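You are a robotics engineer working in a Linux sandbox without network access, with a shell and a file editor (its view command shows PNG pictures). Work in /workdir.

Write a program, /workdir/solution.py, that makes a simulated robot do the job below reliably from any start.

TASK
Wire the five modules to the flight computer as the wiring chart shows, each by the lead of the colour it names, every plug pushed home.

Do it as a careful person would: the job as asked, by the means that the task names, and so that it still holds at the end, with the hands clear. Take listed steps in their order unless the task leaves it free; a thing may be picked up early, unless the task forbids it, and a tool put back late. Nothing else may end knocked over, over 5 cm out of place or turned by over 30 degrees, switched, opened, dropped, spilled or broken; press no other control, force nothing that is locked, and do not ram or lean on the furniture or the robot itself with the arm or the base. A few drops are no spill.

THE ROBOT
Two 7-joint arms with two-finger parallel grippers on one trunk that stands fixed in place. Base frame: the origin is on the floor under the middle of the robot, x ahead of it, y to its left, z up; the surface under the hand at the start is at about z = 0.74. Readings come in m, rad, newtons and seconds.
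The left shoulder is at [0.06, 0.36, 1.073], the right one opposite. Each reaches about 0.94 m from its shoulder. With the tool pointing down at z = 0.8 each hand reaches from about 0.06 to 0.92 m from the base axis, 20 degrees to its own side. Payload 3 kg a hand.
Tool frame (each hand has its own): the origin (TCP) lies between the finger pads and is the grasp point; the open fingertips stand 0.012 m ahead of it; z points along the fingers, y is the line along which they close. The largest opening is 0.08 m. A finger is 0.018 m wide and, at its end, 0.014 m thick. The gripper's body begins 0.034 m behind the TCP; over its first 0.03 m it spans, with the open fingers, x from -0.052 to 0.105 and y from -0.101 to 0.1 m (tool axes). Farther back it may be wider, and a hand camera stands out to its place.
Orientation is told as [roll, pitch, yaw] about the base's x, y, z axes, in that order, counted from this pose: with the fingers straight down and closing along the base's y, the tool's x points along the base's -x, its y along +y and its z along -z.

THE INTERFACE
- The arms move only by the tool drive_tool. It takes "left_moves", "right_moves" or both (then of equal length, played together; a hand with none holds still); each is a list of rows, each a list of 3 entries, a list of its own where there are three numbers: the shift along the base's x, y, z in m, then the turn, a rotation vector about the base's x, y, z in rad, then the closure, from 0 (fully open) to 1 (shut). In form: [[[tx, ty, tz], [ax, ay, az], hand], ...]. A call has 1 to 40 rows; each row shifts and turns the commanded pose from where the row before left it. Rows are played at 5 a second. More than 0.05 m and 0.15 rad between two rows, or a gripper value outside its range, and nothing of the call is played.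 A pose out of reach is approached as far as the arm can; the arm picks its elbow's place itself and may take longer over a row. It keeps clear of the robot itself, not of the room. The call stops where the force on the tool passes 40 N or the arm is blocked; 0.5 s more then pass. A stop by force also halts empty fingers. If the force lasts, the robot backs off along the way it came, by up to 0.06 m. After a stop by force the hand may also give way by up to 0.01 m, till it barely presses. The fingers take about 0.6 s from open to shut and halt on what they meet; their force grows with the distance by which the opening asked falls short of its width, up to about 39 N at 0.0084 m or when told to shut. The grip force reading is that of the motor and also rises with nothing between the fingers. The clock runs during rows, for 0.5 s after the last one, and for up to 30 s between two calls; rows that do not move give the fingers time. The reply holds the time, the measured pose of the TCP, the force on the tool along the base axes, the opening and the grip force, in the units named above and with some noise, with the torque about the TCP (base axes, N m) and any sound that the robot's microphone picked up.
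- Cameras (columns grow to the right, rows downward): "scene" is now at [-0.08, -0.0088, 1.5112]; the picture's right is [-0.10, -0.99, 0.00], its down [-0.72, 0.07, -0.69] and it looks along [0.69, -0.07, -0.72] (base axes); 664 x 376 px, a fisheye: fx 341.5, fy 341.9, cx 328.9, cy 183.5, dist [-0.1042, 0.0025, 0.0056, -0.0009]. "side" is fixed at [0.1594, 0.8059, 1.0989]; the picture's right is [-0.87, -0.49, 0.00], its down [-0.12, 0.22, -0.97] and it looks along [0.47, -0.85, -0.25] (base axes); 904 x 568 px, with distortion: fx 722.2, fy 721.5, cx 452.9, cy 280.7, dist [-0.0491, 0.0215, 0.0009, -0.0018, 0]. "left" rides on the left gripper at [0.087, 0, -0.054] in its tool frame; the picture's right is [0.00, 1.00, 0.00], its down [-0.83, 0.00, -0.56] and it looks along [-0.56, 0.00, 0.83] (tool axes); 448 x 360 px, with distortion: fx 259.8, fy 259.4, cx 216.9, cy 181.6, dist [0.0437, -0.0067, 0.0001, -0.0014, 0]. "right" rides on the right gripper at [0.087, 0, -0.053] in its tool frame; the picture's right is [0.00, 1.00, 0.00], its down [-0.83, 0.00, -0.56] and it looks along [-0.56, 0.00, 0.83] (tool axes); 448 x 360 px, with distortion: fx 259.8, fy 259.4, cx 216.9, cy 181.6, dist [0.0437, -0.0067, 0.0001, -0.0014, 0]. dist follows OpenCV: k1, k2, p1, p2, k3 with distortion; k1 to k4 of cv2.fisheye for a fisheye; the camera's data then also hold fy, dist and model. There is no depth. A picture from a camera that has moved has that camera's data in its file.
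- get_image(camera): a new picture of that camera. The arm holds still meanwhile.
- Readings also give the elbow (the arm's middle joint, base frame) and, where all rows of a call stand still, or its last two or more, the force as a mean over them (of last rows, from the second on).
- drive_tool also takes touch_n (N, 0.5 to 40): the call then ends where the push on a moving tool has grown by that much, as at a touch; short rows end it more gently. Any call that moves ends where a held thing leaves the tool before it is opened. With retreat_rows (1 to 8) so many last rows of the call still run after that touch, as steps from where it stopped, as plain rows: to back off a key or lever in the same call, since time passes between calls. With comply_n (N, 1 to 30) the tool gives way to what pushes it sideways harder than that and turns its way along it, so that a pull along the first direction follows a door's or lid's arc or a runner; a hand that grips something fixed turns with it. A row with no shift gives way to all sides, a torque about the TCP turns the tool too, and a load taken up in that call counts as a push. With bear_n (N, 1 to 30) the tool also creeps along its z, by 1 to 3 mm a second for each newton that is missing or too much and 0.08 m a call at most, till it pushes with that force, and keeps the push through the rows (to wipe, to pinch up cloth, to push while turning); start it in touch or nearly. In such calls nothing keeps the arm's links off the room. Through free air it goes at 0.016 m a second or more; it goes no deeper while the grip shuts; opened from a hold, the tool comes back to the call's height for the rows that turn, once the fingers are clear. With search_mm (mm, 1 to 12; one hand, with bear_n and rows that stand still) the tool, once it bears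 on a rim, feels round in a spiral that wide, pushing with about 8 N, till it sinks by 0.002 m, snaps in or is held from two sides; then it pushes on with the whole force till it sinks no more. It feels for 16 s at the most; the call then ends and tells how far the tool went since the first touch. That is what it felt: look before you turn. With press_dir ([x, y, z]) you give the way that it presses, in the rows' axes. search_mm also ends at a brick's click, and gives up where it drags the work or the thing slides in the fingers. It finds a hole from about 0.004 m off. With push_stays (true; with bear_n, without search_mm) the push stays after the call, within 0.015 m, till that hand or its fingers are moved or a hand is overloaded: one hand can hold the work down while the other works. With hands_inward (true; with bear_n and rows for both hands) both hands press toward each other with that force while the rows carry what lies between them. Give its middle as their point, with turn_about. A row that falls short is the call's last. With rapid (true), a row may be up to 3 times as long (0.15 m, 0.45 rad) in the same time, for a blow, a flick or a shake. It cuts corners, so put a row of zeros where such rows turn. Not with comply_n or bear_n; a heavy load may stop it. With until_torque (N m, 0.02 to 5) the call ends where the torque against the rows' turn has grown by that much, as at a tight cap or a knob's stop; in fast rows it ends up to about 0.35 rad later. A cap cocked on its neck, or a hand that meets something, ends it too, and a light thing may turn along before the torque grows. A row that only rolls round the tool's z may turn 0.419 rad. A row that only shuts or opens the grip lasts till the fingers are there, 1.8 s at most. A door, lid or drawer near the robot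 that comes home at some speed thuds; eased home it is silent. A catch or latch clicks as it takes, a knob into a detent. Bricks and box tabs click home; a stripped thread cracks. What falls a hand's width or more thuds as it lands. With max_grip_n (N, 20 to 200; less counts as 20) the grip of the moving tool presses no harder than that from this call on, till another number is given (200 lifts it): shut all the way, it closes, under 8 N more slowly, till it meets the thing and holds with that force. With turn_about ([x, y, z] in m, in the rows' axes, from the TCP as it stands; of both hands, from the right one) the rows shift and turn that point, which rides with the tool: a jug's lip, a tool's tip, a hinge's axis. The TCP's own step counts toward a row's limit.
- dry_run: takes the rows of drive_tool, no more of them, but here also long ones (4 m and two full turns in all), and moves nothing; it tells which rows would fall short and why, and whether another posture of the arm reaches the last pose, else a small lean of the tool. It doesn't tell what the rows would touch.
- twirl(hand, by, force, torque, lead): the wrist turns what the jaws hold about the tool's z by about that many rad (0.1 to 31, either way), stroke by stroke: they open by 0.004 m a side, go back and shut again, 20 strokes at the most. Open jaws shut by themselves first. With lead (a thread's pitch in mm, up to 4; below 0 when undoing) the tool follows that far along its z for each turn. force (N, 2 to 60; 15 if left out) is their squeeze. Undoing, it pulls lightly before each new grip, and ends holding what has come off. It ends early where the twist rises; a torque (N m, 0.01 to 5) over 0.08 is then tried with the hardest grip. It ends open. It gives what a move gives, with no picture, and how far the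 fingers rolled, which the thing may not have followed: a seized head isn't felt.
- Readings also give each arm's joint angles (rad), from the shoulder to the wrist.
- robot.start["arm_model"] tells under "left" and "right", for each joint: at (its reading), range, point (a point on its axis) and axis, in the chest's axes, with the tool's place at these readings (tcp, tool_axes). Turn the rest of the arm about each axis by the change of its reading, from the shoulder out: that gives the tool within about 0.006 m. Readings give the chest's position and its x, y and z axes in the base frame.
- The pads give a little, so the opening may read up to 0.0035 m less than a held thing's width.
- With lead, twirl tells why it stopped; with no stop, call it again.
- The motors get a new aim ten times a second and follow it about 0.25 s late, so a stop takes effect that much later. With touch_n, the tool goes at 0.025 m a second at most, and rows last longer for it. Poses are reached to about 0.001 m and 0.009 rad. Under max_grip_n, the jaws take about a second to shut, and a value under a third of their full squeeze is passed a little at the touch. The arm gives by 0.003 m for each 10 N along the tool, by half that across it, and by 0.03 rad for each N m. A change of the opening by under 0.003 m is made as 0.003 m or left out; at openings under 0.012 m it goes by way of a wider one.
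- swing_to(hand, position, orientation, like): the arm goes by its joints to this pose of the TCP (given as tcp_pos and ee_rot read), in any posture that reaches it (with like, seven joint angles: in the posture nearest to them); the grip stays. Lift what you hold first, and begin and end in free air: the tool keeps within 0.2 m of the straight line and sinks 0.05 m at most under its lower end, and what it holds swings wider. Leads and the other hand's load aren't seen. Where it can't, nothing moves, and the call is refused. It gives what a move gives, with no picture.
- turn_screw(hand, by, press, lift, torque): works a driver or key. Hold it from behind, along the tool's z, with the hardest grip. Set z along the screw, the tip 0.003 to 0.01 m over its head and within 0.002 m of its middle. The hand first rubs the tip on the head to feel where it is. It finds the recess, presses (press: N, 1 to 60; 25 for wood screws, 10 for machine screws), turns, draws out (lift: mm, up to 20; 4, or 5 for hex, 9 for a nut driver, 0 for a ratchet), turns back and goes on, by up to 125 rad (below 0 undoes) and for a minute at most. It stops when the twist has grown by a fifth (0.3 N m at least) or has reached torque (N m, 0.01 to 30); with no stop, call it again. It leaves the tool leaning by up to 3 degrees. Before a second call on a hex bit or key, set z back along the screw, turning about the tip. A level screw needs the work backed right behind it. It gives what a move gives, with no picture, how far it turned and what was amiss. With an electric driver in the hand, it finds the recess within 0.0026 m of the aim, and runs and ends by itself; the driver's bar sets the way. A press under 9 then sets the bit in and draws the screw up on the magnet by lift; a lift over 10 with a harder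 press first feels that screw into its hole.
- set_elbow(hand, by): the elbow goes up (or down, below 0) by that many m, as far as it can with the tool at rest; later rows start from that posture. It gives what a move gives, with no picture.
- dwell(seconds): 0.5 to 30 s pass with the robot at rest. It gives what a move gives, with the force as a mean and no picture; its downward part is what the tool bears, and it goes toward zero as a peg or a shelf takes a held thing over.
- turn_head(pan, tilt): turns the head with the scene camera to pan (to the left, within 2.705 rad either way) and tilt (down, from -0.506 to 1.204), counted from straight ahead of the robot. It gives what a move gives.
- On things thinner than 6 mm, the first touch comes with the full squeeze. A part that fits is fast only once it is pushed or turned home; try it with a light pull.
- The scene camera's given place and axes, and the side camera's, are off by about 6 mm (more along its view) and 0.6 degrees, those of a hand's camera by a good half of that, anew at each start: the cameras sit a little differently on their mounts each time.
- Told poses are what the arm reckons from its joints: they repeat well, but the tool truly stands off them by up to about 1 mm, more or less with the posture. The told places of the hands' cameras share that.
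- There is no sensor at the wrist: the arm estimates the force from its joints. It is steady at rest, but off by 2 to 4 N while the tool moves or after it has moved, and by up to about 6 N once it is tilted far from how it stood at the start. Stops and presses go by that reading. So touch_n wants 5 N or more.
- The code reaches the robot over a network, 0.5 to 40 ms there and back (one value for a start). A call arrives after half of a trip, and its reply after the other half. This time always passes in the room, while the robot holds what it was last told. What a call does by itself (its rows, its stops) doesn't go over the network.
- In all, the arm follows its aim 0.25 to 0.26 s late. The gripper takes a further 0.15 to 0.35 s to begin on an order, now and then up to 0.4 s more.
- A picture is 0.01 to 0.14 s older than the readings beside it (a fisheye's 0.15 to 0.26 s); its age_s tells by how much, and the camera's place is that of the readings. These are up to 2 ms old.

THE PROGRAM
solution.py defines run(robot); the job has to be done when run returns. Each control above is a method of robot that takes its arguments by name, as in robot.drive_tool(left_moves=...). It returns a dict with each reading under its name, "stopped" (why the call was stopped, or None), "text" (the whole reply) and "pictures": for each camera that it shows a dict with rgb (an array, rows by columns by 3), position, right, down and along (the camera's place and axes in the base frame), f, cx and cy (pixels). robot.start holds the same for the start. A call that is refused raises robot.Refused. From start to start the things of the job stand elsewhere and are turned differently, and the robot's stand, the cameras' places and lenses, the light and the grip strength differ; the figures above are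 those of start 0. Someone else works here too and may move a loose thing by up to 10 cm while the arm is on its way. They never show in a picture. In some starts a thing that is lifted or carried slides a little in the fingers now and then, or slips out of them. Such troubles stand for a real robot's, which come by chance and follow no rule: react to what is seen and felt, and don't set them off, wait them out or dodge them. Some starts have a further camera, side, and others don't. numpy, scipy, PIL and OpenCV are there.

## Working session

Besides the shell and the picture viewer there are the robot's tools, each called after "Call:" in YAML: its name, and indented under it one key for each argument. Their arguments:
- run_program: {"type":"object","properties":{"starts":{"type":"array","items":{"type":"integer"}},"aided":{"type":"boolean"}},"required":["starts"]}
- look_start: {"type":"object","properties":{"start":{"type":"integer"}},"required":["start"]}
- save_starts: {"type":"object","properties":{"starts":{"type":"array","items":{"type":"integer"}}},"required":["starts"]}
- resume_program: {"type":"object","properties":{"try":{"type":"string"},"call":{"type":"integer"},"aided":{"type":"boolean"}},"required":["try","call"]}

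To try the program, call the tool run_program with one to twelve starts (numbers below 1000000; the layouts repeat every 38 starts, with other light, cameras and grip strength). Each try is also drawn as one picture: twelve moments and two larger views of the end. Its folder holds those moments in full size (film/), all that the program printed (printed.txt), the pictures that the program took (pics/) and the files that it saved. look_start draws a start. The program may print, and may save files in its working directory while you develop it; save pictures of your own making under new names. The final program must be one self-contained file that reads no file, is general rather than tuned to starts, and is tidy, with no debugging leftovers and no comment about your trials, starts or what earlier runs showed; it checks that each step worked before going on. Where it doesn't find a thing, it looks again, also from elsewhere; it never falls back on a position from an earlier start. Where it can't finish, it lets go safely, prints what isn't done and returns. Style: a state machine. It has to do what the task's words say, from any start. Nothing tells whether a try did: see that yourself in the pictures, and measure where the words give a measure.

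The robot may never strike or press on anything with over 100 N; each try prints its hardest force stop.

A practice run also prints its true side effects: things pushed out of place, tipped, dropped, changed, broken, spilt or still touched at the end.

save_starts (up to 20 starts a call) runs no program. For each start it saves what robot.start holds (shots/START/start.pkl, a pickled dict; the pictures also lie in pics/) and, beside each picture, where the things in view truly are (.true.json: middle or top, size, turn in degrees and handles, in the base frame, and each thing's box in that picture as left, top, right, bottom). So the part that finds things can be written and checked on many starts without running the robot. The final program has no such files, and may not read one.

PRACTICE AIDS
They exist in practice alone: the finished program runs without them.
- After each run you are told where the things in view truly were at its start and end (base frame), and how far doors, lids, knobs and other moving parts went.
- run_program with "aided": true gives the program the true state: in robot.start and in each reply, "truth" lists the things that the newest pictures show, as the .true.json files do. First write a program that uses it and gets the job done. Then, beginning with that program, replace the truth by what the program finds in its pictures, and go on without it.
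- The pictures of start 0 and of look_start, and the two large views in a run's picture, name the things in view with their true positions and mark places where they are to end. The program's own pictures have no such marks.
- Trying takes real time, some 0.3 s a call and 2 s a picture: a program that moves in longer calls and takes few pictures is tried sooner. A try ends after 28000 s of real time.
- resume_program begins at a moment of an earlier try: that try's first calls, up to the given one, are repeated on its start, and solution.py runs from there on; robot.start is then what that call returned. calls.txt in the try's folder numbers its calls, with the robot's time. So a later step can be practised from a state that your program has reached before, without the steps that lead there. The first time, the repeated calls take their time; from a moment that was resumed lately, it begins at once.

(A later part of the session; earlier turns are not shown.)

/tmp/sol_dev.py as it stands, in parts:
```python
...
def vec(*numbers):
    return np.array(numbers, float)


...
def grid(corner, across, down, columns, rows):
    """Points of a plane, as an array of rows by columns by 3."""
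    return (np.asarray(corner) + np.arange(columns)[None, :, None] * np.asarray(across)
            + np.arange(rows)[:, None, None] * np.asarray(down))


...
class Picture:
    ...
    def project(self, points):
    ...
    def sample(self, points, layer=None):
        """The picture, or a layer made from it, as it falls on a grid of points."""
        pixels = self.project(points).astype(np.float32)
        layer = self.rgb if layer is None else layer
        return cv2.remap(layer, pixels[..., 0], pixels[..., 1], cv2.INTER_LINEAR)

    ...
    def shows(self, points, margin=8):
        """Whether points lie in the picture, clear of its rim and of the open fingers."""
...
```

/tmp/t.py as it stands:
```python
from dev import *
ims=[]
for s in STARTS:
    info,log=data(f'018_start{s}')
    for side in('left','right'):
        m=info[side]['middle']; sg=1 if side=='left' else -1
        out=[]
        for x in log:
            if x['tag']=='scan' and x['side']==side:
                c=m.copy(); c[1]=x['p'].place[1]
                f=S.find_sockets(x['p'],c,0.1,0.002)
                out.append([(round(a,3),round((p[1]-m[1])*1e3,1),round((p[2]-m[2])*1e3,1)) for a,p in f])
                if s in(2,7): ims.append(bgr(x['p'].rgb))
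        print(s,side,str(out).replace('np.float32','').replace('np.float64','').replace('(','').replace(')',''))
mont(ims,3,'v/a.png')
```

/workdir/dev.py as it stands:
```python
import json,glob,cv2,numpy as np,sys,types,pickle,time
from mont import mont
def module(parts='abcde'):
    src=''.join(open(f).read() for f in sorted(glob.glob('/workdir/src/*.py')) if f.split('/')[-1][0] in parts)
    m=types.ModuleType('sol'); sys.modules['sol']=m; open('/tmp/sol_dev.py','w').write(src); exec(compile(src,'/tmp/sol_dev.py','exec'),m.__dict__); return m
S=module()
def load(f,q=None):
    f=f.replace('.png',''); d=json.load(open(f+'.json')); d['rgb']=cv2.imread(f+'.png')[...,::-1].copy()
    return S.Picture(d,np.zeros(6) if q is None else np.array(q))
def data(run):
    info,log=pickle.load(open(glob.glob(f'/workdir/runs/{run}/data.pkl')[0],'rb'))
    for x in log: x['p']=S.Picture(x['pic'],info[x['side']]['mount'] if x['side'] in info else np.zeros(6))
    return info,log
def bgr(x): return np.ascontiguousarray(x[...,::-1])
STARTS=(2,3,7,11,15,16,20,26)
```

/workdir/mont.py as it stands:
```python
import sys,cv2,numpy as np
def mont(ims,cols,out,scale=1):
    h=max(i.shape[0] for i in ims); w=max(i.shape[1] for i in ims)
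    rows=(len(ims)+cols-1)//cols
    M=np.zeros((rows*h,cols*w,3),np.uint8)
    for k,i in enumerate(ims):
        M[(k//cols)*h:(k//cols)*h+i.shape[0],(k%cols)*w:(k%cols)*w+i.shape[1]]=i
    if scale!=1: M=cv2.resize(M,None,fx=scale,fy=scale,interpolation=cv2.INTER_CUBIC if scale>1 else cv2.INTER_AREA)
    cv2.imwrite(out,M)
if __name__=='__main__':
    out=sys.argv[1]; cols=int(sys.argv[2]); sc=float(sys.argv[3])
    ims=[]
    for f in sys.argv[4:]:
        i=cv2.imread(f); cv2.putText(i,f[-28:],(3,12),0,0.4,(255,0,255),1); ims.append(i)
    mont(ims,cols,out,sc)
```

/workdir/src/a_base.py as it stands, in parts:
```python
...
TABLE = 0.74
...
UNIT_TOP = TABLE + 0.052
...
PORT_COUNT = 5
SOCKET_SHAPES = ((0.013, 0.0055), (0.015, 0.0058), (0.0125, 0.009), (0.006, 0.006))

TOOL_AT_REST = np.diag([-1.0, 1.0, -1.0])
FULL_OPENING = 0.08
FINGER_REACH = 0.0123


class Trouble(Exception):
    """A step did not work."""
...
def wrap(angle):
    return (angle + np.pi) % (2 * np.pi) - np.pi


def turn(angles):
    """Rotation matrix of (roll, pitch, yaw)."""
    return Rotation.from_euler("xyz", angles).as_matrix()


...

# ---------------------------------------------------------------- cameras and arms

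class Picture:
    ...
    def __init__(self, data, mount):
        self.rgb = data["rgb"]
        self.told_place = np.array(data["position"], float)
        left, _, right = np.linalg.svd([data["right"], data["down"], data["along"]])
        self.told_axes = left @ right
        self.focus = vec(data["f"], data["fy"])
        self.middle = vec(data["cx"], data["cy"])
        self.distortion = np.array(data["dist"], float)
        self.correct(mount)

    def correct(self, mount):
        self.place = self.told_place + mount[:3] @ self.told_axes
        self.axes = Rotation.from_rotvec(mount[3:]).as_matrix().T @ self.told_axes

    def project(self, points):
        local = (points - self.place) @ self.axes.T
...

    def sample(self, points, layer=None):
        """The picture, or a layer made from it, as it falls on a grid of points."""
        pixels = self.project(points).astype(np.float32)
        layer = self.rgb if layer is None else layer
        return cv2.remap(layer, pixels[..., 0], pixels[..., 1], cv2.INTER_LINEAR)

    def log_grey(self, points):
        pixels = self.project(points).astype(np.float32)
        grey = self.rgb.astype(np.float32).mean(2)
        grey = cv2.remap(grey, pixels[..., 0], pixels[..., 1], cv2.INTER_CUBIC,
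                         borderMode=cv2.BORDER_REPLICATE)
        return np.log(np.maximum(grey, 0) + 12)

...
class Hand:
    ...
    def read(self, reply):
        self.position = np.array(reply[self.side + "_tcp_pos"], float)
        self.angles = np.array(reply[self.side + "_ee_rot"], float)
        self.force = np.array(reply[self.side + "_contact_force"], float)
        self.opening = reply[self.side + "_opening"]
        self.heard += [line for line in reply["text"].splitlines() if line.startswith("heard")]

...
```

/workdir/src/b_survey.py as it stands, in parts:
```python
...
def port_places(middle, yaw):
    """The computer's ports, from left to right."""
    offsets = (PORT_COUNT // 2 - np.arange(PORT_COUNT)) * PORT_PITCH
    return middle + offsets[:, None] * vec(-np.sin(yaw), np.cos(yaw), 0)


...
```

View /workdir/v/a.png

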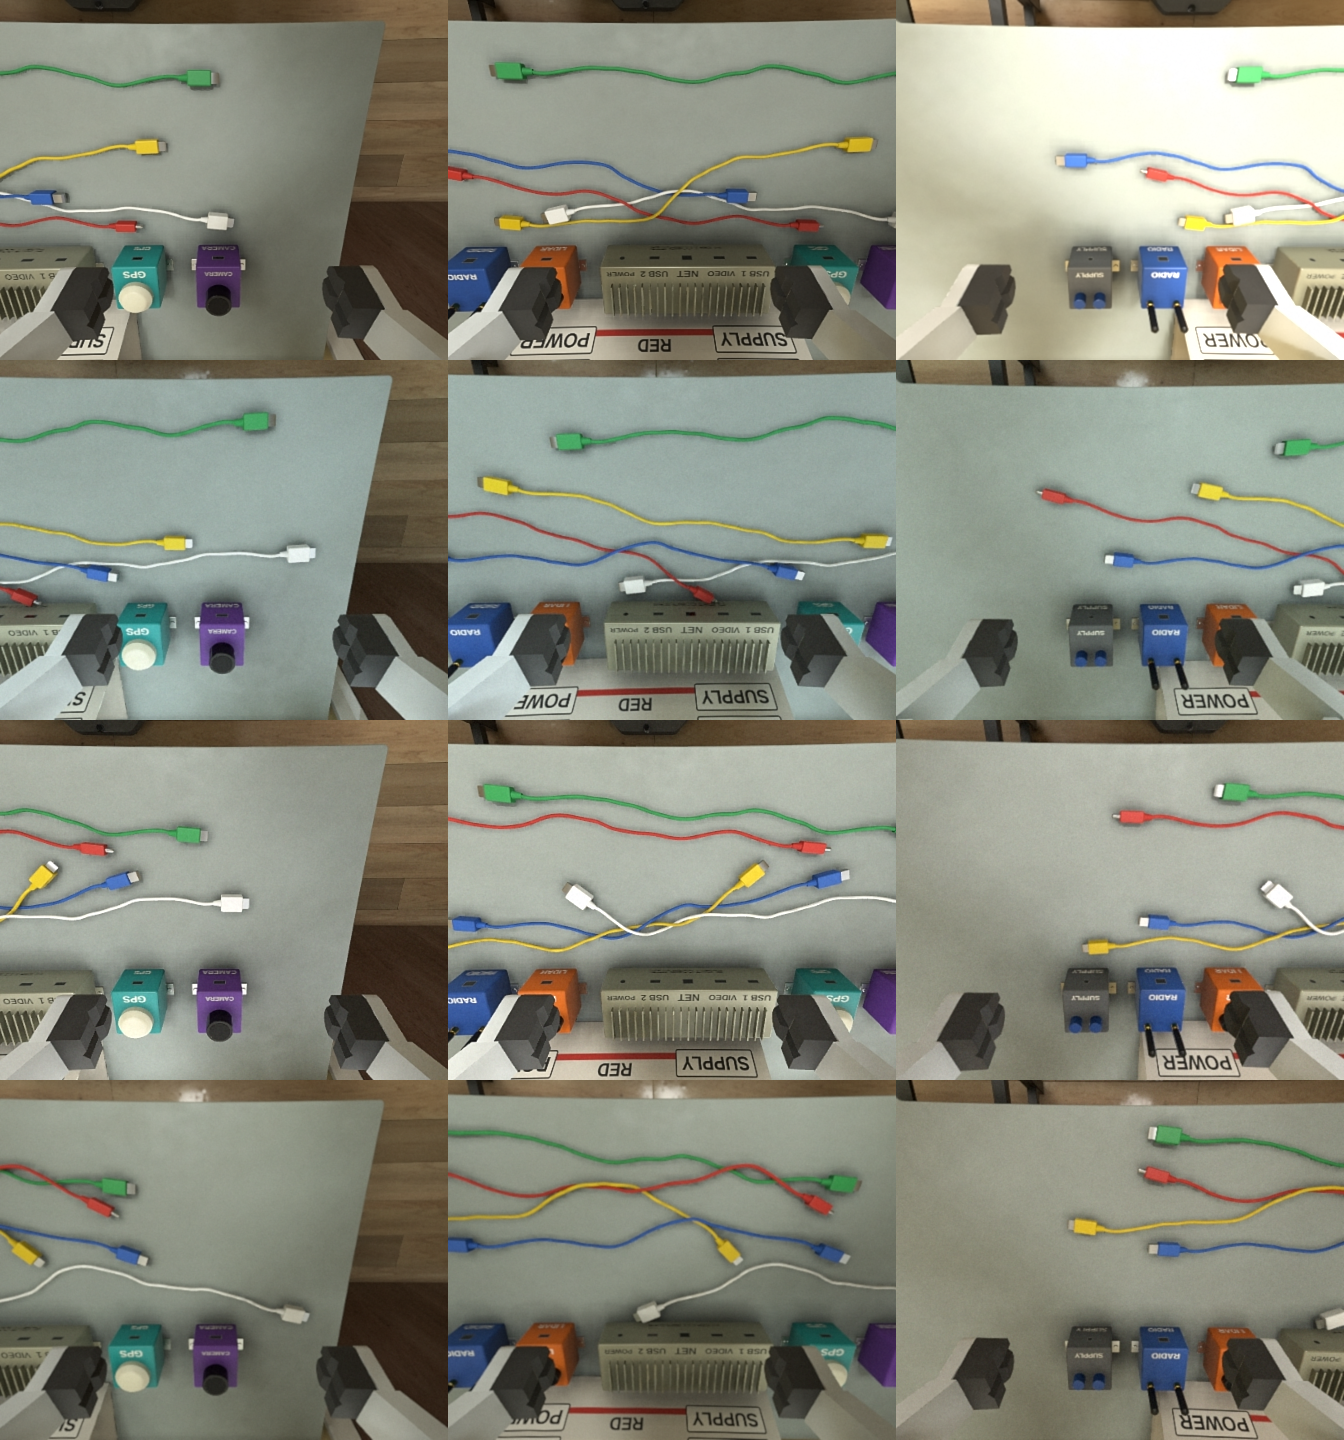

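```bash
cd /workdir && echo $PYTHONPATH; python3 - < /tmp/t.py
```

```text
2 left [[0.163, 190.2, 0.2, 0.125, 300.6, 0.0, 0.029, 143.6, -1.7, 0.019, 224.8, -2.8], [0.158, 299.8, 0.1, 0.021, 447.4, 0.7, 0.017, 338.3, -3.0, 0.016, 251.3, -2.6], []]
2 right [[0.132, -290.2, 0.2, 0.125, -190.1, 0.2, 0.02, -142.7, -2.4], [0.13, -290.2, -0.1, 0.075, -390.3, -0.2, 0.016, -252.1, -1.9, 0.015, -325.7, -3.1], [0.091, -390.3, 0.2, 0.014, -438.2, -2.7]]
3 left [[0.131, 190.2, -0.3, 0.113, 300.4, -0.1, 0.023, 143.0, -1.4, 0.016, 224.5, -2.6, 0.013, 254.0, -2.2], [0.129, 300.5, -0.1, 0.026, 340.3, -2.3, 0.018, 252.1, -0.2], [0.021, 522.4, -1.8, 0.014, 568.5, 1.8]]
3 right [[0.156, -190.0, 0.4, 0.131, -289.9, 0.1, 0.013, -141.5, -2.2], [0.123, -290.3, 0.1, 0.078, -390.3, -0.1, 0.015, -251.4, -1.7], [0.093, -390.3, 0.5]]
7 left [[0.197, 189.2, 0.0, 0.148, 299.5, 0.1, 0.019, 142.8, -2.8], [0.148, 300.7, 0.0, 0.019, 449.3, 0.6, 0.018, 253.2, -2.5], [0.017, 520.5, -0.4, 0.013, 491.3, 0.8]]
7 right [[0.158, -190.6, 0.3, 0.11, -290.6, -0.6, 0.013, -143.6, -1.8], [0.148, -290.2, 1.5, 0.089, -389.6, 0.7, 0.024, -252.4, -0.3, 0.016, -316.9, -1.2], [0.09, -391.3, 1.5]]
11 left [[0.128, 189.4, 0.3, 0.109, 299.6, 0.5, 0.013, 220.8, -2.8], [0.113, 300.2, -0.5, 0.019, 252.7, -0.5, 0.015, 449.2, 0.5], [0.013, 522.7, 0.5]]
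11 right [[0.155, -290.2, 0.3, 0.145, -190.2, 0.1, 0.015, -138.4, -2.5, 0.015, -217.0, 0.5], [0.143, -290.2, -0.3, 0.093, -390.3, 0.0, 0.02, -252.2, -0.3], [0.108, -390.2, -0.6]]
15 left [[0.177, 190.0, -0.1, 0.141, 300.2, 0.7, 0.025, 144.7, 1.9, 0.016, 223.1, -2.3, 0.016, 254.7, -2.4, 0.013, 273.3, -0.8, 0.012, 320.5, -0.6], [0.215, 299.9, -0.5, 0.025, 450.5, 0.0, 0.023, 335.4, -2.9, 0.015, 253.3, 0.6], [0.016, 577.8, -1.7, 0.014, 486.3, 2.5, 0.014, 523.2, -1.3, 0.013, 558.1, -0.9]]
15 right [[0.157, -190.1, 0.8, 0.144, -290.0, 0.6, 0.017, -144.5, 0.8, 0.015, -315.6, -1.3, 0.014, -265.7, 1.4, 0.012, -221.3, -2.8], [0.173, -289.9, 0.3, 0.074, -389.9, 0.2, 0.026, -252.0, -0.5, 0.018, -363.4, -0.3, 0.016, -328.9, -3.0], [0.096, -390.6, -0.6]]
16 left [[0.124, 190.6, 0.8, 0.111, 301.0, 0.7, 0.028, 143.3, -1.1, 0.018, 224.9, -2.2], [0.119, 298.7, 0.0, 0.026, 447.5, 2.5, 0.023, 339.0, -2.5, 0.014, 249.8, -1.5], []]
16 right [[0.18, -290.5, 0.2, 0.177, -190.9, 0.3, 0.018, -141.6, -2.2], [0.166, -290.6, 0.1, 0.115, -390.5, 0.1, 0.015, -250.6, -2.5, 0.015, -325.6, -3.0], [0.154, -391.4, -1.2]]
20 left [[0.136, 188.9, 1.0, 0.104, 298.9, 0.9, 0.019, 142.3, -2.0, 0.014, 223.3, -2.5], [0.126, 300.2, 0.1, 0.024, 450.3, 1.3, 0.016, 341.1, -2.9, 0.013, 252.2, -2.1], [0.014, 522.9, -0.3]]
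20 right [[0.136, -189.8, -0.7, 0.095, -289.5, 0.2, 0.014, -142.4, 0.9], [0.155, -290.0, -0.3, 0.069, -389.8, 0.4, 0.018, -325.1, -2.8, 0.015, -249.1, -1.8], [0.088, -390.6, -0.5, 0.013, -437.8, -1.8]]
26 left [[0.103, 189.4, 0.1, 0.081, 299.5, 0.5, 0.021, 142.3, -1.3, 0.019, 223.7, -2.9], [0.101, 299.7, -0.3, 0.018, 448.4, 1.3, 0.017, 338.4, -3.1], []]
26 right [[0.089, -190.1, 0.3, 0.086, -290.2, 0.2], [0.078, -290.8, 0.2, 0.038, -390.5, 0.1, 0.019, -250.9, -1.4, 0.013, -329.8, -3.0], [0.053, -390.4, 0.7, 0.013, -437.9, -1.8]]
```

```bash
cd /workdir && cat > /tmp/t.py <<'E'
from dev import *
ims=[];labs=[]
for s in (2,7,26):
    info,log=data(f'018_start{s}')
    for side in('left','right'):
        m=info[side]['middle']
        x=[x for x in log if x['tag']=='chart' and x['side']==side][0]
        lean=np.radians(20); up=S.vec(np.sin(lean),0,np.cos(lean)); st=.001
        foot=S.vec(m[0]+.106,m[1],S.TABLE)
        pts=S.grid(foot+up*.34+S.vec(0,.26,0),(0,-st,0),-up*st,600,340)
        ims.append(bgr(x['p'].sample(pts)))
mont(ims,2,'v/a.png')
E
python3 - < /tmp/t.py
```

```text
(no output)
```

View /workdir/v/a.png

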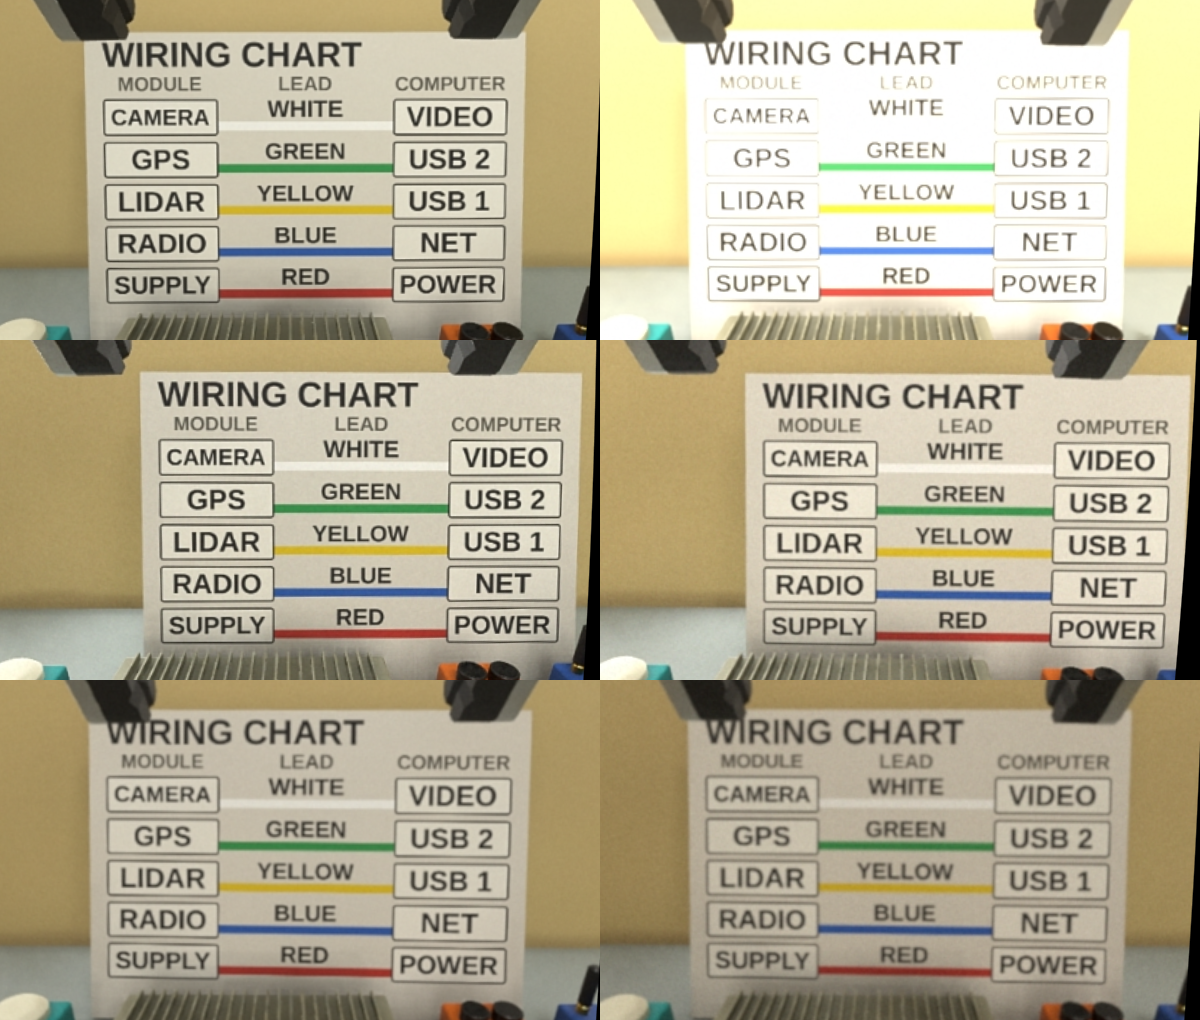

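```bash
cd /workdir && cat > /tmp/t.py <<'E'
from dev import *
ims=[]
for s in STARTS:
    info,log=data(f'018_start{s}')
    m=info['left']['middle']
    L=[x['p'] for x in log if x['tag']=='label']; C=[[x['p'] for x in log if x['tag']=='cal' and x['side']==sd][-1] for sd in('left','right')]
    items=[(L[i],dy,.027) for i,dy in enumerate((.3,.19,-.39,-.29,-.19))]+[(C[s==2],dy,.022) for dy in(.088,.044,0,-.044,-.088)]
    for p,dy,hw in items:
        st=.00045
        pts=S.grid((m[0]+.011+.012,m[1]+dy+.029,S.UNIT_TOP),(0,-st,0),(-st,0,0),129,54)
        ims.append(bgr(p.sample(pts)))
mont(ims,10,'v/a.png')
E
python3 - < /tmp/t.py
```

```text
(no output)
```

View /workdir/v/a.png

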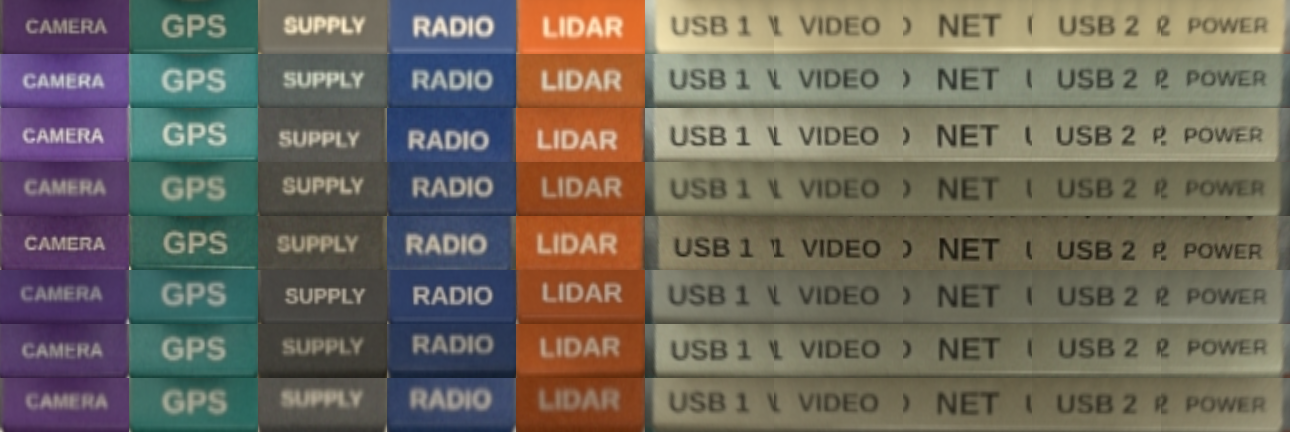

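```bash
cd /workdir && cat > /tmp/t.py <<'E'
from dev import *
import collections
R=collections.defaultdict(list)
for s in STARTS:
    info,log=data(f'018_start{s}')
    for x in log:
        if x['tag']=='over' or x['tag'].startswith('close'):
            p=x['p']; m=info['left']['middle']
            pts=S.grid((m[0]-.28,-.5,S.TABLE),(0,.01,0),(.01,0,0),100,27); ok=p.shows(pts)
            L=np.log(p.rgb.astype(np.float32)+12)
            bg=np.median(p.sample(pts,L)[ok],0)
            for t in x['truth']:
                if t['name'].endswith('plug'):
                    c=np.array(t['centre']); c[2]=t['foot_top_z'][1]
                    if p.shows(c,20):
                        v=p.sample(c[None,None],L)[0,0]-bg
                        a=(v[0]-v[1])/2**.5; b=(v[0]+v[1]-2*v[2])/6**.5
                        R[t['name'],s==2 and x['side']=='right'].append((np.hypot(a,b),np.degrees(np.arctan2(b,a)),v.mean(),v.max()))
for k in sorted(R):
    print(k,len(R[k]),np.percentile(np.array(R[k]),[3,50,97],axis=0).T.round(2).tolist())
E
python3 - < /tmp/t.py
```

```text
('blue plug', False) 113 [[0.51, 0.62, 0.74], [-115.36, -111.86, -108.96], [-0.72, -0.34, -0.19], [-0.3, 0.13, 0.32]]
('blue plug', True) 5 [[0.59, 0.6, 0.66], [-117.04, -113.22, -112.67], [-0.63, -0.39, -0.36], [-0.18, 0.08, 0.12]]
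('green plug', False) 56 [[0.34, 0.48, 0.58], [166.15, 168.9, 173.73], [-0.54, -0.33, -0.14], [-0.17, 0.03, 0.2]]
('green plug', True) 2 [[0.42, 0.47, 0.51], [168.69, 169.54, 170.4], [-0.41, -0.36, -0.3], [-0.02, 0.0, 0.03]]
('red plug', False) 82 [[0.65, 0.8, 0.89], [29.93, 32.86, 35.6], [-0.83, -0.41, -0.15], [-0.14, 0.25, 0.44]]
('red plug', True) 7 [[0.34, 0.64, 0.73], [29.76, 33.99, 35.25], [-0.55, -0.43, -0.12], [0.0, 0.1, 0.18]]
('white plug', False) 102 [[0.02, 0.03, 0.06], [-70.78, 14.58, 49.53], [0.07, 0.36, 0.58], [0.11, 0.39, 0.59]]
('white plug', True) 9 [[0.04, 0.07, 0.1], [-104.11, -94.83, 30.08], [-0.0, 0.14, 0.25], [0.06, 0.21, 0.29]]
('yellow plug', False) 105 [[0.79, 1.0, 1.26], [81.07, 82.97, 84.77], [-0.41, -0.13, 0.07], [0.07, 0.38, 0.54]]
('yellow plug', True) 10 [[0.9, 1.07, 1.16], [82.08, 86.49, 90.12], [-0.57, -0.37, -0.3], [-0.03, 0.06, 0.17]]
```

```bash
cd /workdir && cat > /tmp/t.py <<'E'
from dev import *
ims=[]
for s in (2,7,16):
    info,log=data(f'018_start{s}')
    for x in log:
        if x['tag'].startswith('close') and x['tag'].split()[1] in('white','blue'):
            p=x['p']; tcp=p.told_place+(-0.087)*0
            c=[np.array(t['centre']) for t in x['truth'] if t['name']==x['tag'][6:]]
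            c=min(c,key=lambda c:np.linalg.norm(c-p.place))
            u,v=p.project(c)
            im=cv2.getRectSubPix(bgr(p.rgb),(110,84),(u,v))
            ims.append(cv2.resize(im,None,fx=2,fy=2,interpolation=cv2.INTER_CUBIC))
mont(ims,6,'v/a.png')
E
python3 - < /tmp/t.py
python3 - <<'E'
import cv2,glob,numpy as np
r=[]
for f in sorted(glob.glob('/workdir/shots/*/pics/*_left.png')+glob.glob('/workdir/shots/*/pics/*_right.png')):
    i=cv2.imread(f); r.append((round(float((i.min(2)>245).mean()),2),int(np.median(i)),f.split('/')[3]+f[-9:-4]))
print(len(r),sorted(r)[::-1][:8]); print(np.percentile([x[1] for x in r],[0,5,25,50,75,95,100]))
E
```

```text
76 [(0.07, 181, '2right'), (0.03, 159, '27right'), (0.01, 131, '31_left'), (0.0, 161, '25right'), (0.0, 157, '3right'), (0.0, 155, '31right'), (0.0, 153, '7right'), (0.0, 151, '5right')]
[ 98.   109.75 116.75 126.   135.   155.5  181.  ]
```

View /workdir/v/a.png

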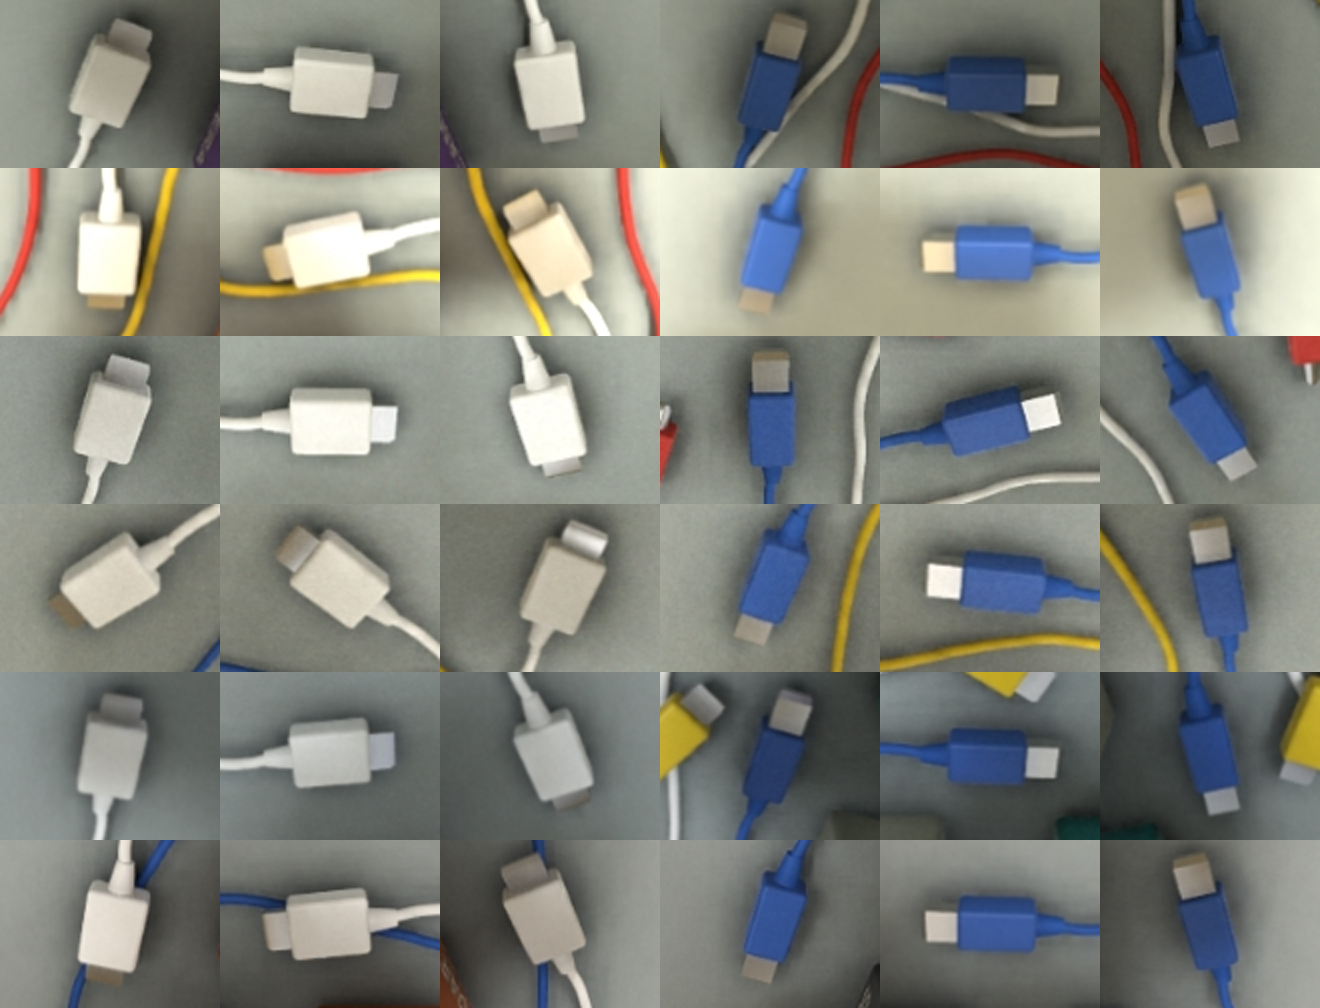

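```bash
cd /workdir && python3 - <<'E'
import re
s=open('src/a_base.py').read()
s=s.replace('''TOOL_AT_REST = np.diag([-1.0, 1.0, -1.0])
FULL_OPENING = 0.08
FINGER_REACH = 0.0123

''','''MODULE_COUNT = 5
BODY_LENGTH = 0.028
RELIEF_LENGTH = 0.010
LEAD_LENGTH = 0.44

TOOL_AT_REST = np.diag([-1.0, 1.0, -1.0])
FULL_OPENING = 0.08
FINGER_REACH = 0.0123


@dataclass(frozen=True)
class Kind:
    """A lead: hue (degrees) and depth of its colour, its plugs' body and nose."""
    hue: float
    chroma: float
    width: float
    height: float
    nose: tuple


LEADS = {
    "white": Kind(0, 0.0, 0.021, 0.013, (0.009, 0.014, 0.005)),
    "green": Kind(169, 0.45, 0.017, 0.012, (0.009, 0.012, 0.0045)),
    "yellow": Kind(83, 0.95, 0.017, 0.012, (0.009, 0.012, 0.0045)),
    "blue": Kind(-112, 0.6, 0.016, 0.015, (0.012, 0.0117, 0.008)),
    "red": Kind(33, 0.75, 0.013, 0.013, (0.010, 0.0055, 0.0055)),
}

''').replace('''(0.006, 0.006))

MODULE_COUNT''','''(0.006, 0.006))
MODULE_COUNT''')
s=s.replace('''# ---------------------------------------------------------------- cameras and arms
''','''def tint(logs, kind):
    """How much of a lead's colour there is in log-RGB values; about 1 on the lead itself."""
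    red_green = logs @ np.float32([1, -1, 0]) / 2 ** 0.5
    yellow_blue = logs @ np.float32([1, 1, -2]) / 6 ** 0.5
    cos, sin = np.cos(np.radians(kind.hue)), np.sin(np.radians(kind.hue))
    along, aside = red_green * cos + yellow_blue * sin, yellow_blue * cos - red_green * sin
    return np.clip((along - 1.2 * abs(aside)) / kind.chroma, 0, 1).astype(np.float32)


# ---------------------------------------------------------------- cameras and arms
''')
s=s.replace('''        self.rgb = data["rgb"]
''','''        self.rgb = data["rgb"]
        self.logs = np.log(self.rgb.astype(np.float32) + 12)
''')
s=s.replace('''    def sample(self, points, layer=None):
        """The picture, or a layer made from it, as it falls on a grid of points."""
        pixels = self.project(points).astype(np.float32)
        layer = self.rgb if layer is None else layer
''','''    def sample(self, points, layer):
        """A layer made from the picture, as it falls on a grid of points."""
        pixels = self.project(points).astype(np.float32)
''')
open('src/a_base.py','w').write(s)
E
cat >> src/b_survey.py <<'E'


# ---------------------------------------------------------------- reading the labels and the chart

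def read_label(picture, socket):
    """The word on a unit's top above a socket, as ink cut close."""
    step = 0.00045
    corner = vec(socket[0] + 0.0185, socket[1] + 0.0225, UNIT_TOP)
    ink = picture.log_grey(grid(corner, (0, -step, 0), (-step, 0, 0), 101, 36))
    ink -= np.median(ink)
    ink = np.maximum(ink * np.sign(np.sum(ink ** 3)), 0)
    strong = ink > 0.5 * np.percentile(ink, 98)
    rows = np.nonzero(strong.sum(1) > 0.3 * strong.sum(1).max())[0]
    columns = np.nonzero(strong.sum(0) > 1)[0]
    if len(rows) < 4 or len(columns) < 10:
        raise Trouble("a label cannot be read")
    return np.pad(ink[rows[0]:rows[-1] + 1, columns[0]:columns[-1] + 1], 4)


def find_chart_rows(picture, middle):
    """(colour, ink of the left box, ink of the right box) for the rows of the chart.

    The white line hardly shows on the paper, so each row that could hold it is given.
    """
    step, up = 0.001, vec(np.sin(0.35), 0, np.cos(0.35))
    corner = vec(middle[0] + 0.106, middle[1] + 0.37, TABLE) + 0.36 * up
    points = grid(corner, (0, -step, 0), -step * up, 740, 360)
    logs = picture.sample(points, picture.logs)
    lines = {}
    for colour, kind in LEADS.items():
        if kind.chroma:
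            layer = cv2.blur(tint(logs, kind), (3, 5))
            layer = np.maximum(layer - np.maximum(np.roll(layer, 12, 0), np.roll(layer, -12, 0)), 0)
            long = cv2.blur(layer, (141, 1))
            row, column = np.unravel_index(long.argmax(), long.shape)
            if long[row, column] < 0.15:
                raise Trouble(f"the chart's {colour} line is not in view")
            drawn = layer[max(row - 5, 0):row + 6].max(0) > 0.4 * long[row, column]
            gaps = np.nonzero(np.r_[True, ~drawn[1:-1], True])[0]
            lines[colour] = (row, gaps[gaps <= column].max(), gaps[gaps >= column].min())
    left, right = np.median([line[1:] for line in lines.values()], 0)
    heights = np.sort([line[0] for line in lines.values()])
    pitch = np.diff(heights).min()
    if not 0.15 < pitch / max(right - left, 1) < 0.35:
        raise Trouble("the chart's lines are not clear to see")
    gap = np.diff(heights).argmax()
    if heights[gap + 1] - heights[gap] > 1.5 * pitch:
        white = [heights[gap:gap + 2].mean()]
    else:
        white = [heights[0] - pitch, heights[-1] + pitch]
    ink = -picture.log_grey(points)

    def box(row, column):
        size = (round(2.9 * pitch), round(0.95 * pitch))
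        return cv2.resize(cv2.getRectSubPix(ink, size, (column, row - 0.19 * pitch)), (122, 40))

    rows = [(colour, line[0]) for colour, line in lines.items()] + [("white", row) for row in white]
    return [(colour, box(row, left - 1.35 * pitch), box(row, right + 1.35 * pitch))
            for colour, row in rows]


def likeness(label, box):
    """How well a label's word matches the word in a box of the chart, at the best size."""
    best = 0.0
    for width in range(56, 118, 3):
        for stretch in (0.9, 1.0, 1.12):
            height = round(stretch * width * label.shape[0] / label.shape[1])
            if 16 <= height <= box.shape[0]:
                word = cv2.resize(label, (width, height), interpolation=cv2.INTER_AREA)
                best = max(best, cv2.matchTemplate(box, word, cv2.TM_CCOEFF_NORMED).max())
    return best


def read_chart(rows, module_labels, port_labels):
    """For each colour, the number of the module and of the port that its row names."""
    wiring = {}
    for side, labels in ((1, module_labels), (2, port_labels)):
        table = np.array([[likeness(label, row[side]) for row in rows] for label in labels])
        orders = np.array(list(itertools.permutations(range(len(rows)), len(labels))))
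        scores = table[np.arange(len(labels)), orders]
        second, first = np.argsort(scores.sum(1))[-2:]
        if scores[first].min() < 0.5 or scores[first].sum() - scores[second].sum() < 0.03:
            raise Trouble("the labels do not match the chart clearly")
        print(side, scores[first].round(2), round(scores[first].sum() - scores[second].sum(), 2))
        for number, row in enumerate(orders[first]):
            wiring.setdefault(rows[row][0], []).append(number)
    if any(len(wiring.get(colour, ())) != 2 for colour in LEADS):
        raise Trouble("the chart does not name a module and a port for each lead")
    return wiring
E
cat > /tmp/t.py <<'E'
from dev import *
for s in STARTS:
    info,log=data(f'018_start{s}')
    m=info['left']['middle']
    L=[x['p'] for x in log if x['tag']=='label']
    ml=[S.read_label(L[i],m+S.vec(0,dy,0)) for i,dy in enumerate((.3,.19,-.39,-.29,-.19))]
    for sd in('left','right'):
        C=[x['p'] for x in log if x['tag']=='cal' and x['side']==sd][-1]
        pl=[S.read_label(C,p) for p in S.port_places(info[sd]['middle'],info[sd]['yaw'])]
        ch=[x['p'] for x in log if x['tag']=='chart' and x['side']==sd][0]
        t=time.time()
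        try: w=S.read_chart(S.find_chart_rows(ch,m),ml,pl); print(s,sd,w=={'white':[0,1],'green':[1,3],'red':[2,4],'blue':[3,2],'yellow':[4,0]},round(time.time()-t,1))
        except S.Trouble as e: print(s,sd,e)
E
python3 - < /tmp/t.py | paste - - -
```

```text
1 [0.88 0.93 0.82 0.86 0.85] 0.5	2 [0.93 0.94 0.95 0.93 0.85] 0.18	2 left True 1.1
1 [0.82 0.88 0.79 0.8  0.78] 0.44	2 [0.89 0.9  0.96 0.92 0.86] 0.19	2 right True 1.1
1 [0.9  0.93 0.84 0.88 0.88] 0.51	2 [0.95 0.93 0.92 0.95 0.9 ] 0.19	3 left True 1.1
1 [0.89 0.92 0.85 0.88 0.89] 0.55	2 [0.92 0.93 0.95 0.94 0.88] 0.19	3 right True 1.1
1 [0.87 0.92 0.83 0.88 0.88] 0.52	2 [0.95 0.92 0.92 0.93 0.85] 0.18	7 left True 1.1
1 [0.88 0.92 0.84 0.86 0.88] 0.53	2 [0.93 0.94 0.95 0.93 0.9 ] 0.17	7 right True 1.1
1 [0.89 0.93 0.86 0.9  0.91] 0.48	2 [0.92 0.92 0.94 0.93 0.85] 0.16	11 left True 1.1
1 [0.86 0.9  0.84 0.86 0.9 ] 0.43	2 [0.94 0.93 0.95 0.92 0.86] 0.17	11 right True 1.1
1 [0.91 0.94 0.82 0.85 0.88] 0.51	2 [0.9  0.93 0.94 0.94 0.87] 0.11	15 left True 1.1
1 [0.92 0.94 0.86 0.89 0.9 ] 0.53	2 [0.92 0.94 0.93 0.92 0.88] 0.13	15 right True 1.0
1 [0.86 0.93 0.89 0.92 0.92] 0.48	2 [0.92 0.94 0.94 0.94 0.87] 0.15	16 left True 1.0
1 [0.86 0.93 0.88 0.92 0.92] 0.48	2 [0.93 0.93 0.93 0.94 0.88] 0.18	16 right True 1.0
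1 [0.85 0.92 0.82 0.88 0.89] 0.47	2 [0.94 0.94 0.93 0.91 0.86] 0.12	20 left True 1.0
1 [0.88 0.92 0.84 0.88 0.9 ] 0.48	2 [0.93 0.94 0.95 0.91 0.88] 0.16	20 right True 1.0
1 [0.86 0.89 0.8  0.84 0.86] 0.42	2 [0.93 0.93 0.93 0.91 0.84] 0.13	26 left True 1.0
1 [0.88 0.92 0.82 0.86 0.88] 0.43	2 [0.87 0.91 0.93 0.9  0.77] 0.11	26 right True 1.0
```

```bash
cd /workdir && sed -i '/print(side, scores/d' src/b_survey.py && cat > src/c_plugs.py <<'E'


# ---------------------------------------------------------------- finding the plugs

@dataclass
class Unit:
    """The computer or a module: the middle of its face, its width and its depth."""
    face: np.ndarray
    width: float
    depth: float

    def corners(self, low, high, ahead=0.0, beside=0.0):
        x, y, half = self.face[0], self.face[1], self.width / 2 + beside
        return np.array(list(itertools.product((x - ahead, x + self.depth), (y - half, y + half),
                                               (low, high))))


@dataclass
class Plug:
    """A plug as seen: the middle of its body; its x axis points along the nose."""
    colour: str
    centre: np.ndarray
    angles: np.ndarray
    score: float = 0.0

    @property
    def kind(self):
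        return LEADS[self.colour]

    @property
    def heading(self):
        return self.angles[2]

    @property
    def on_side(self):
        return abs(self.angles[0]) > np.pi / 4

    def point(self, along, across=0.0):
        return self.centre + turn((0, *self.angles[1:])) @ vec(along, across, 0)


class Sight:
    """A picture sorted into the leads' colours; the units and the fingers are left out."""

    def __init__(self, picture, units):
        self.picture = picture
        self.grey = picture.logs.mean(2)
        chroma = picture.logs - self.grey[..., None]
        chroma -= np.median(chroma[::4, ::4], (0, 1))
        clear = picture.clear * self.outside(units, TABLE + 0.016)
        self.layers = {}
        for colour, kind in LEADS.items():
            if kind.chroma:
                layer = tint(chroma, kind)
                alike = [unit for unit in units if np.mean(picture.sample(
                    grid(unit.face - vec(0, 0.02, 0.012), (0, 0.004, 0), (0, 0, 0), 11, 1), layer)) > 0.2]
                self.layers[colour] = layer * clear * self.outside(alike, TABLE)
        plain = np.clip(2 - np.linalg.norm(cv2.blur(chroma, (3, 3)), axis=2) / 0.14, 0, 1)
        self.pale = self.grey - self.ground(plain * picture.clear * self.outside(units, TABLE))
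        self.layers["white"] = np.clip(self.pale / 0.3, 0, 1) * plain * clear

    def outside(self, units, low):
        mask = np.ones_like(self.grey)
        for unit in units:
            for corners in (unit.corners(low, UNIT_TOP, 0.001, 0.002),
                            unit.corners(low, UNIT_TOP + 0.02, -0.012, 0.012)):
                if np.all((corners - self.picture.place) @ self.picture.axes[2] > 0.02):
                    hull = cv2.convexHull(np.int32(self.picture.project(corners)))
                    cv2.fillConvexPoly(mask, hull, 0)
        return mask

    def ground(self, weight):
        """The bare table's brightness, which changes slowly over the picture."""
        def smooth(layer):
            small = cv2.resize(layer, None, fx=0.25, fy=0.25, interpolation=cv2.INTER_AREA)
            return cv2.resize(cv2.GaussianBlur(small, (0, 0), 5), layer.shape[::-1])

        trust = weight + 1e-4
        for _ in range(3):
            level = smooth(self.grey * trust) / smooth(trust)
            trust = weight * np.exp(-((self.grey - level) / 0.15) ** 2) + 1e-4
        return level

    def sample(self, points, colour):
        return self.picture.sample(points, self.layers[colour])


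def plug_stencil(kind, heading, step):
    """Weights that give about 1 on a plug with that heading and less than 0.5 on a cable."""
    x, y = np.mgrid[-25:26, -25:26] * step
    along = x * np.cos(heading) + y * np.sin(heading)
    aside = abs(y * np.cos(heading) - x * np.sin(heading))
    ahead = 0.016 if kind.chroma else 0.025
    body = abs(along) < BODY_LENGTH / 2 - 0.001
    parts = ((0.8, body & (aside < kind.width / 2) & (aside > 0.002)),
             (0.2, (along < -0.015) & (along > -0.03) & (aside < 0.003)),
             (-0.6, body & (aside > kind.width / 2 + 0.005) & (aside < kind.width / 2 + 0.009)),
             (-0.2, (along > ahead) & (along < ahead + 0.01) & (aside < 0.006)),
             (-0.2, (along < -0.018) & (along > -0.026) & (aside > 0.006) & (aside < 0.011)))
    return sum(weight * part / part.sum() for weight, part in parts).astype(np.float32)


class TableMap:
    """The leads on the table, from pictures taken high above it."""
    STEP = 0.0015

    def __init__(self, sights, units):
        face, ys = units[0].face[0], [unit.face[1] for unit in units]
        self.corner = vec(face - 0.33, min(ys) - 0.2, TABLE + 0.009)
        columns = round((max(ys) - min(ys) + 0.43) / self.STEP)
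        self.points = grid(self.corner, (0, self.STEP, 0), (self.STEP, 0, 0), columns, 268)
        weights = [sight.picture.sample(self.points, sight.picture.clear)
                   / np.linalg.norm(self.points - sight.picture.place, axis=2) ** 12 for sight in sights]
        total = np.sum(weights, 0) + 1e-6
        self.layers = {colour: np.float32(sum(sight.sample(self.points, colour) * weight
                                              for sight, weight in zip(sights, weights)) / total)
                       for colour in LEADS}

    def plugs(self, colour, count=4):
        """The places that look most like a plug of a colour, the best first."""
        headings = np.arange(-np.pi, np.pi, np.pi / 12)
        scores = np.array([cv2.filter2D(self.layers[colour], -1,
                                        plug_stencil(LEADS[colour], heading, self.STEP))
                           for heading in headings])
        best, found = scores.max(0), []
        for _ in range(count):
            row, column = np.unravel_index(best.argmax(), best.shape)
            centre = self.points[row, column] - vec(0, 0, 0.002)
            angles = vec(0, 0, headings[scores[:, row, column].argmax()])
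            found.append(Plug(colour, centre, angles, float(best[row, column])))
            best[np.linalg.norm(self.points - centre, axis=2) < 0.028] = 0
        return found
E
python3 - <<'E'
s=open('/workdir/src/a_base.py').read()
s=s.replace('''        self.correct(mount)

    def correct''','''        self.correct(mount)
        height, width = self.rgb.shape[:2]
        self.clear = np.ones((height, width), np.float32)
        self.clear[int(0.7 * height):, :int(self.middle[0] - 0.2 * width)] = 0
        self.clear[int(0.7 * height):, int(self.middle[0] + 0.2 * width):] = 0

    def correct''')
open('/workdir/src/a_base.py','w').write(s)
E
cat >> dev.py <<'E'
def units(m): return [S.Unit(m.copy(),.226,.076)]+[S.Unit(m+S.vec(0,d,0),.058,.066) for d in(.3,.19,-.19,-.29,-.39)]
def tplugs(truth,col):
    ld=[x for x in truth if x['name']==col+' lead']; out=[]
    for t in truth:
        if t['name']==col+' plug':
            c=np.array(t['centre']); h=np.radians(t['yaw']+90)
            if ld:
                e=min(np.array(ld[0]['corners']),key=lambda e:np.linalg.norm(e-c)); d=c-e; h2=np.arctan2(d[1],d[0])
                if abs(S.wrap(h-h2))>.2: h=h2
            out.append((c,h,t))
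    return out
PAL=dict(white=(255,255,255),green=(0,255,0),yellow=(0,255,255),blue=(255,90,0),red=(0,0,255))
def paint(layers): return np.uint8(np.clip(sum(layers[c][...,None]*np.array(PAL[c]) for c in PAL),0,255))
E
cat > /tmp/t.py <<'E'
from dev import *
ims=[]
for s in STARTS:
    info,log=data(f'018_start{s}')
    m=info['left']['middle']; U=units(m)
    ov=[x for x in log if x['tag']=='over']
    t=time.time()
    M=S.TableMap([S.Sight(ov[k]['p'],U) for k in(1,2 if s==2 else 0,3)],U)
    im=paint(M.layers); txt=''
    for col in S.LEADS:
        P=M.plugs(col); T=tplugs(ov[0]['truth']+ov[1]['truth']+ov[3]['truth'],col)
        txt+=' '+col[0]+':'
        for p in P[:3]:
            c,h,_=min(T,key=lambda t:np.linalg.norm(t[0]-p.centre)); e=np.linalg.norm((c-p.centre)[:2])*1e3
            txt+=f"{p.score:.2f}"+(f"({e:.0f},{np.degrees(S.wrap(h-p.heading)):.0f})" if e<20 else '')+' '
    print(s,txt,round(time.time()-t,1))
    ims.append(im[::-1,::-1])
mont(ims,2,'v/a.png',.9)
E
python3 - < /tmp/t.py
```

```text
2  w:0.91(3,9) 0.73(2,-2) 0.33  g:0.85(2,-1) 0.81(2,-1) 0.37  y:0.85(3,2) 0.69(4,8) 0.32  b:0.90(0,0) 0.85(3,-1) 0.34  r:0.89(2,-2) 0.75(4,2) 0.37  1.3
3  w:0.94(3,4) 0.90(2,-7) 0.36  g:0.92(1,3) 0.92(1,3) 0.40  y:0.83(3,-1) 0.80(2,3) 0.34  b:0.87(2,1) 0.81(2,8) 0.36  r:0.91(2,-1) 0.86(1,0) 0.45  1.2
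7  w:0.90(4,-1) 0.89(2,-8) 0.36  g:0.84(3,-5) 0.81(2,10) 0.38  y:0.87(5,4) 0.82(3,-3) 0.32  b:0.89(1,1) 0.82(3,-6) 0.37  r:0.81(4,-6) 0.78(1,-2) 0.47  1.3
11  w:0.94(5,2) 0.78(1,-6) 0.38  g:0.84(1,8) 0.74(1,8) 0.39  y:0.81(1,-8) 0.81(1,-0) 0.34  b:0.89(3,-3) 0.85(1,-5) 0.35  r:0.89(3,2) 0.78(2,0) 0.45  1.3
15  w:0.92(4,1) 0.90(3,-9) 0.49  g:0.88(1,1) 0.78(1,1) 0.40  y:0.81(2,7) 0.81(1,7) 0.35  b:0.87(2,6) 0.86(2,5) 0.37  r:0.89(2,1) 0.84(2,-2) 0.39  1.3
16  w:0.94(2,6) 0.89(4,-9) 0.34  g:0.91(2,5) 0.90(2,4) 0.36  y:0.86(1,-1) 0.83(4,-2) 0.33  b:0.87(3,-2) 0.83(1,-2) 0.36  r:0.79(2,-3) 0.73(1,-3) 0.43  1.3
20  w:0.93(2,-2) 0.92(5,7) 0.35  g:0.87(1,-2) 0.83(2,7) 0.37  y:0.86(3,-0) 0.85(3,3) 0.33  b:0.86(2,-4) 0.79(6,-9) 0.40  r:0.85(3,-0) 0.82(1,4) 0.45  1.3
26  w:0.96(2,5) 0.88(2,-7) 0.37  g:0.77(1,1) 0.75(3,-5) 0.38  y:0.80(2,9) 0.78(2,9) 0.35  b:0.84(3,6) 0.83(1,-1) 0.37  r:0.79(3,8) 0.70(1,8) 0.45  1.2
```

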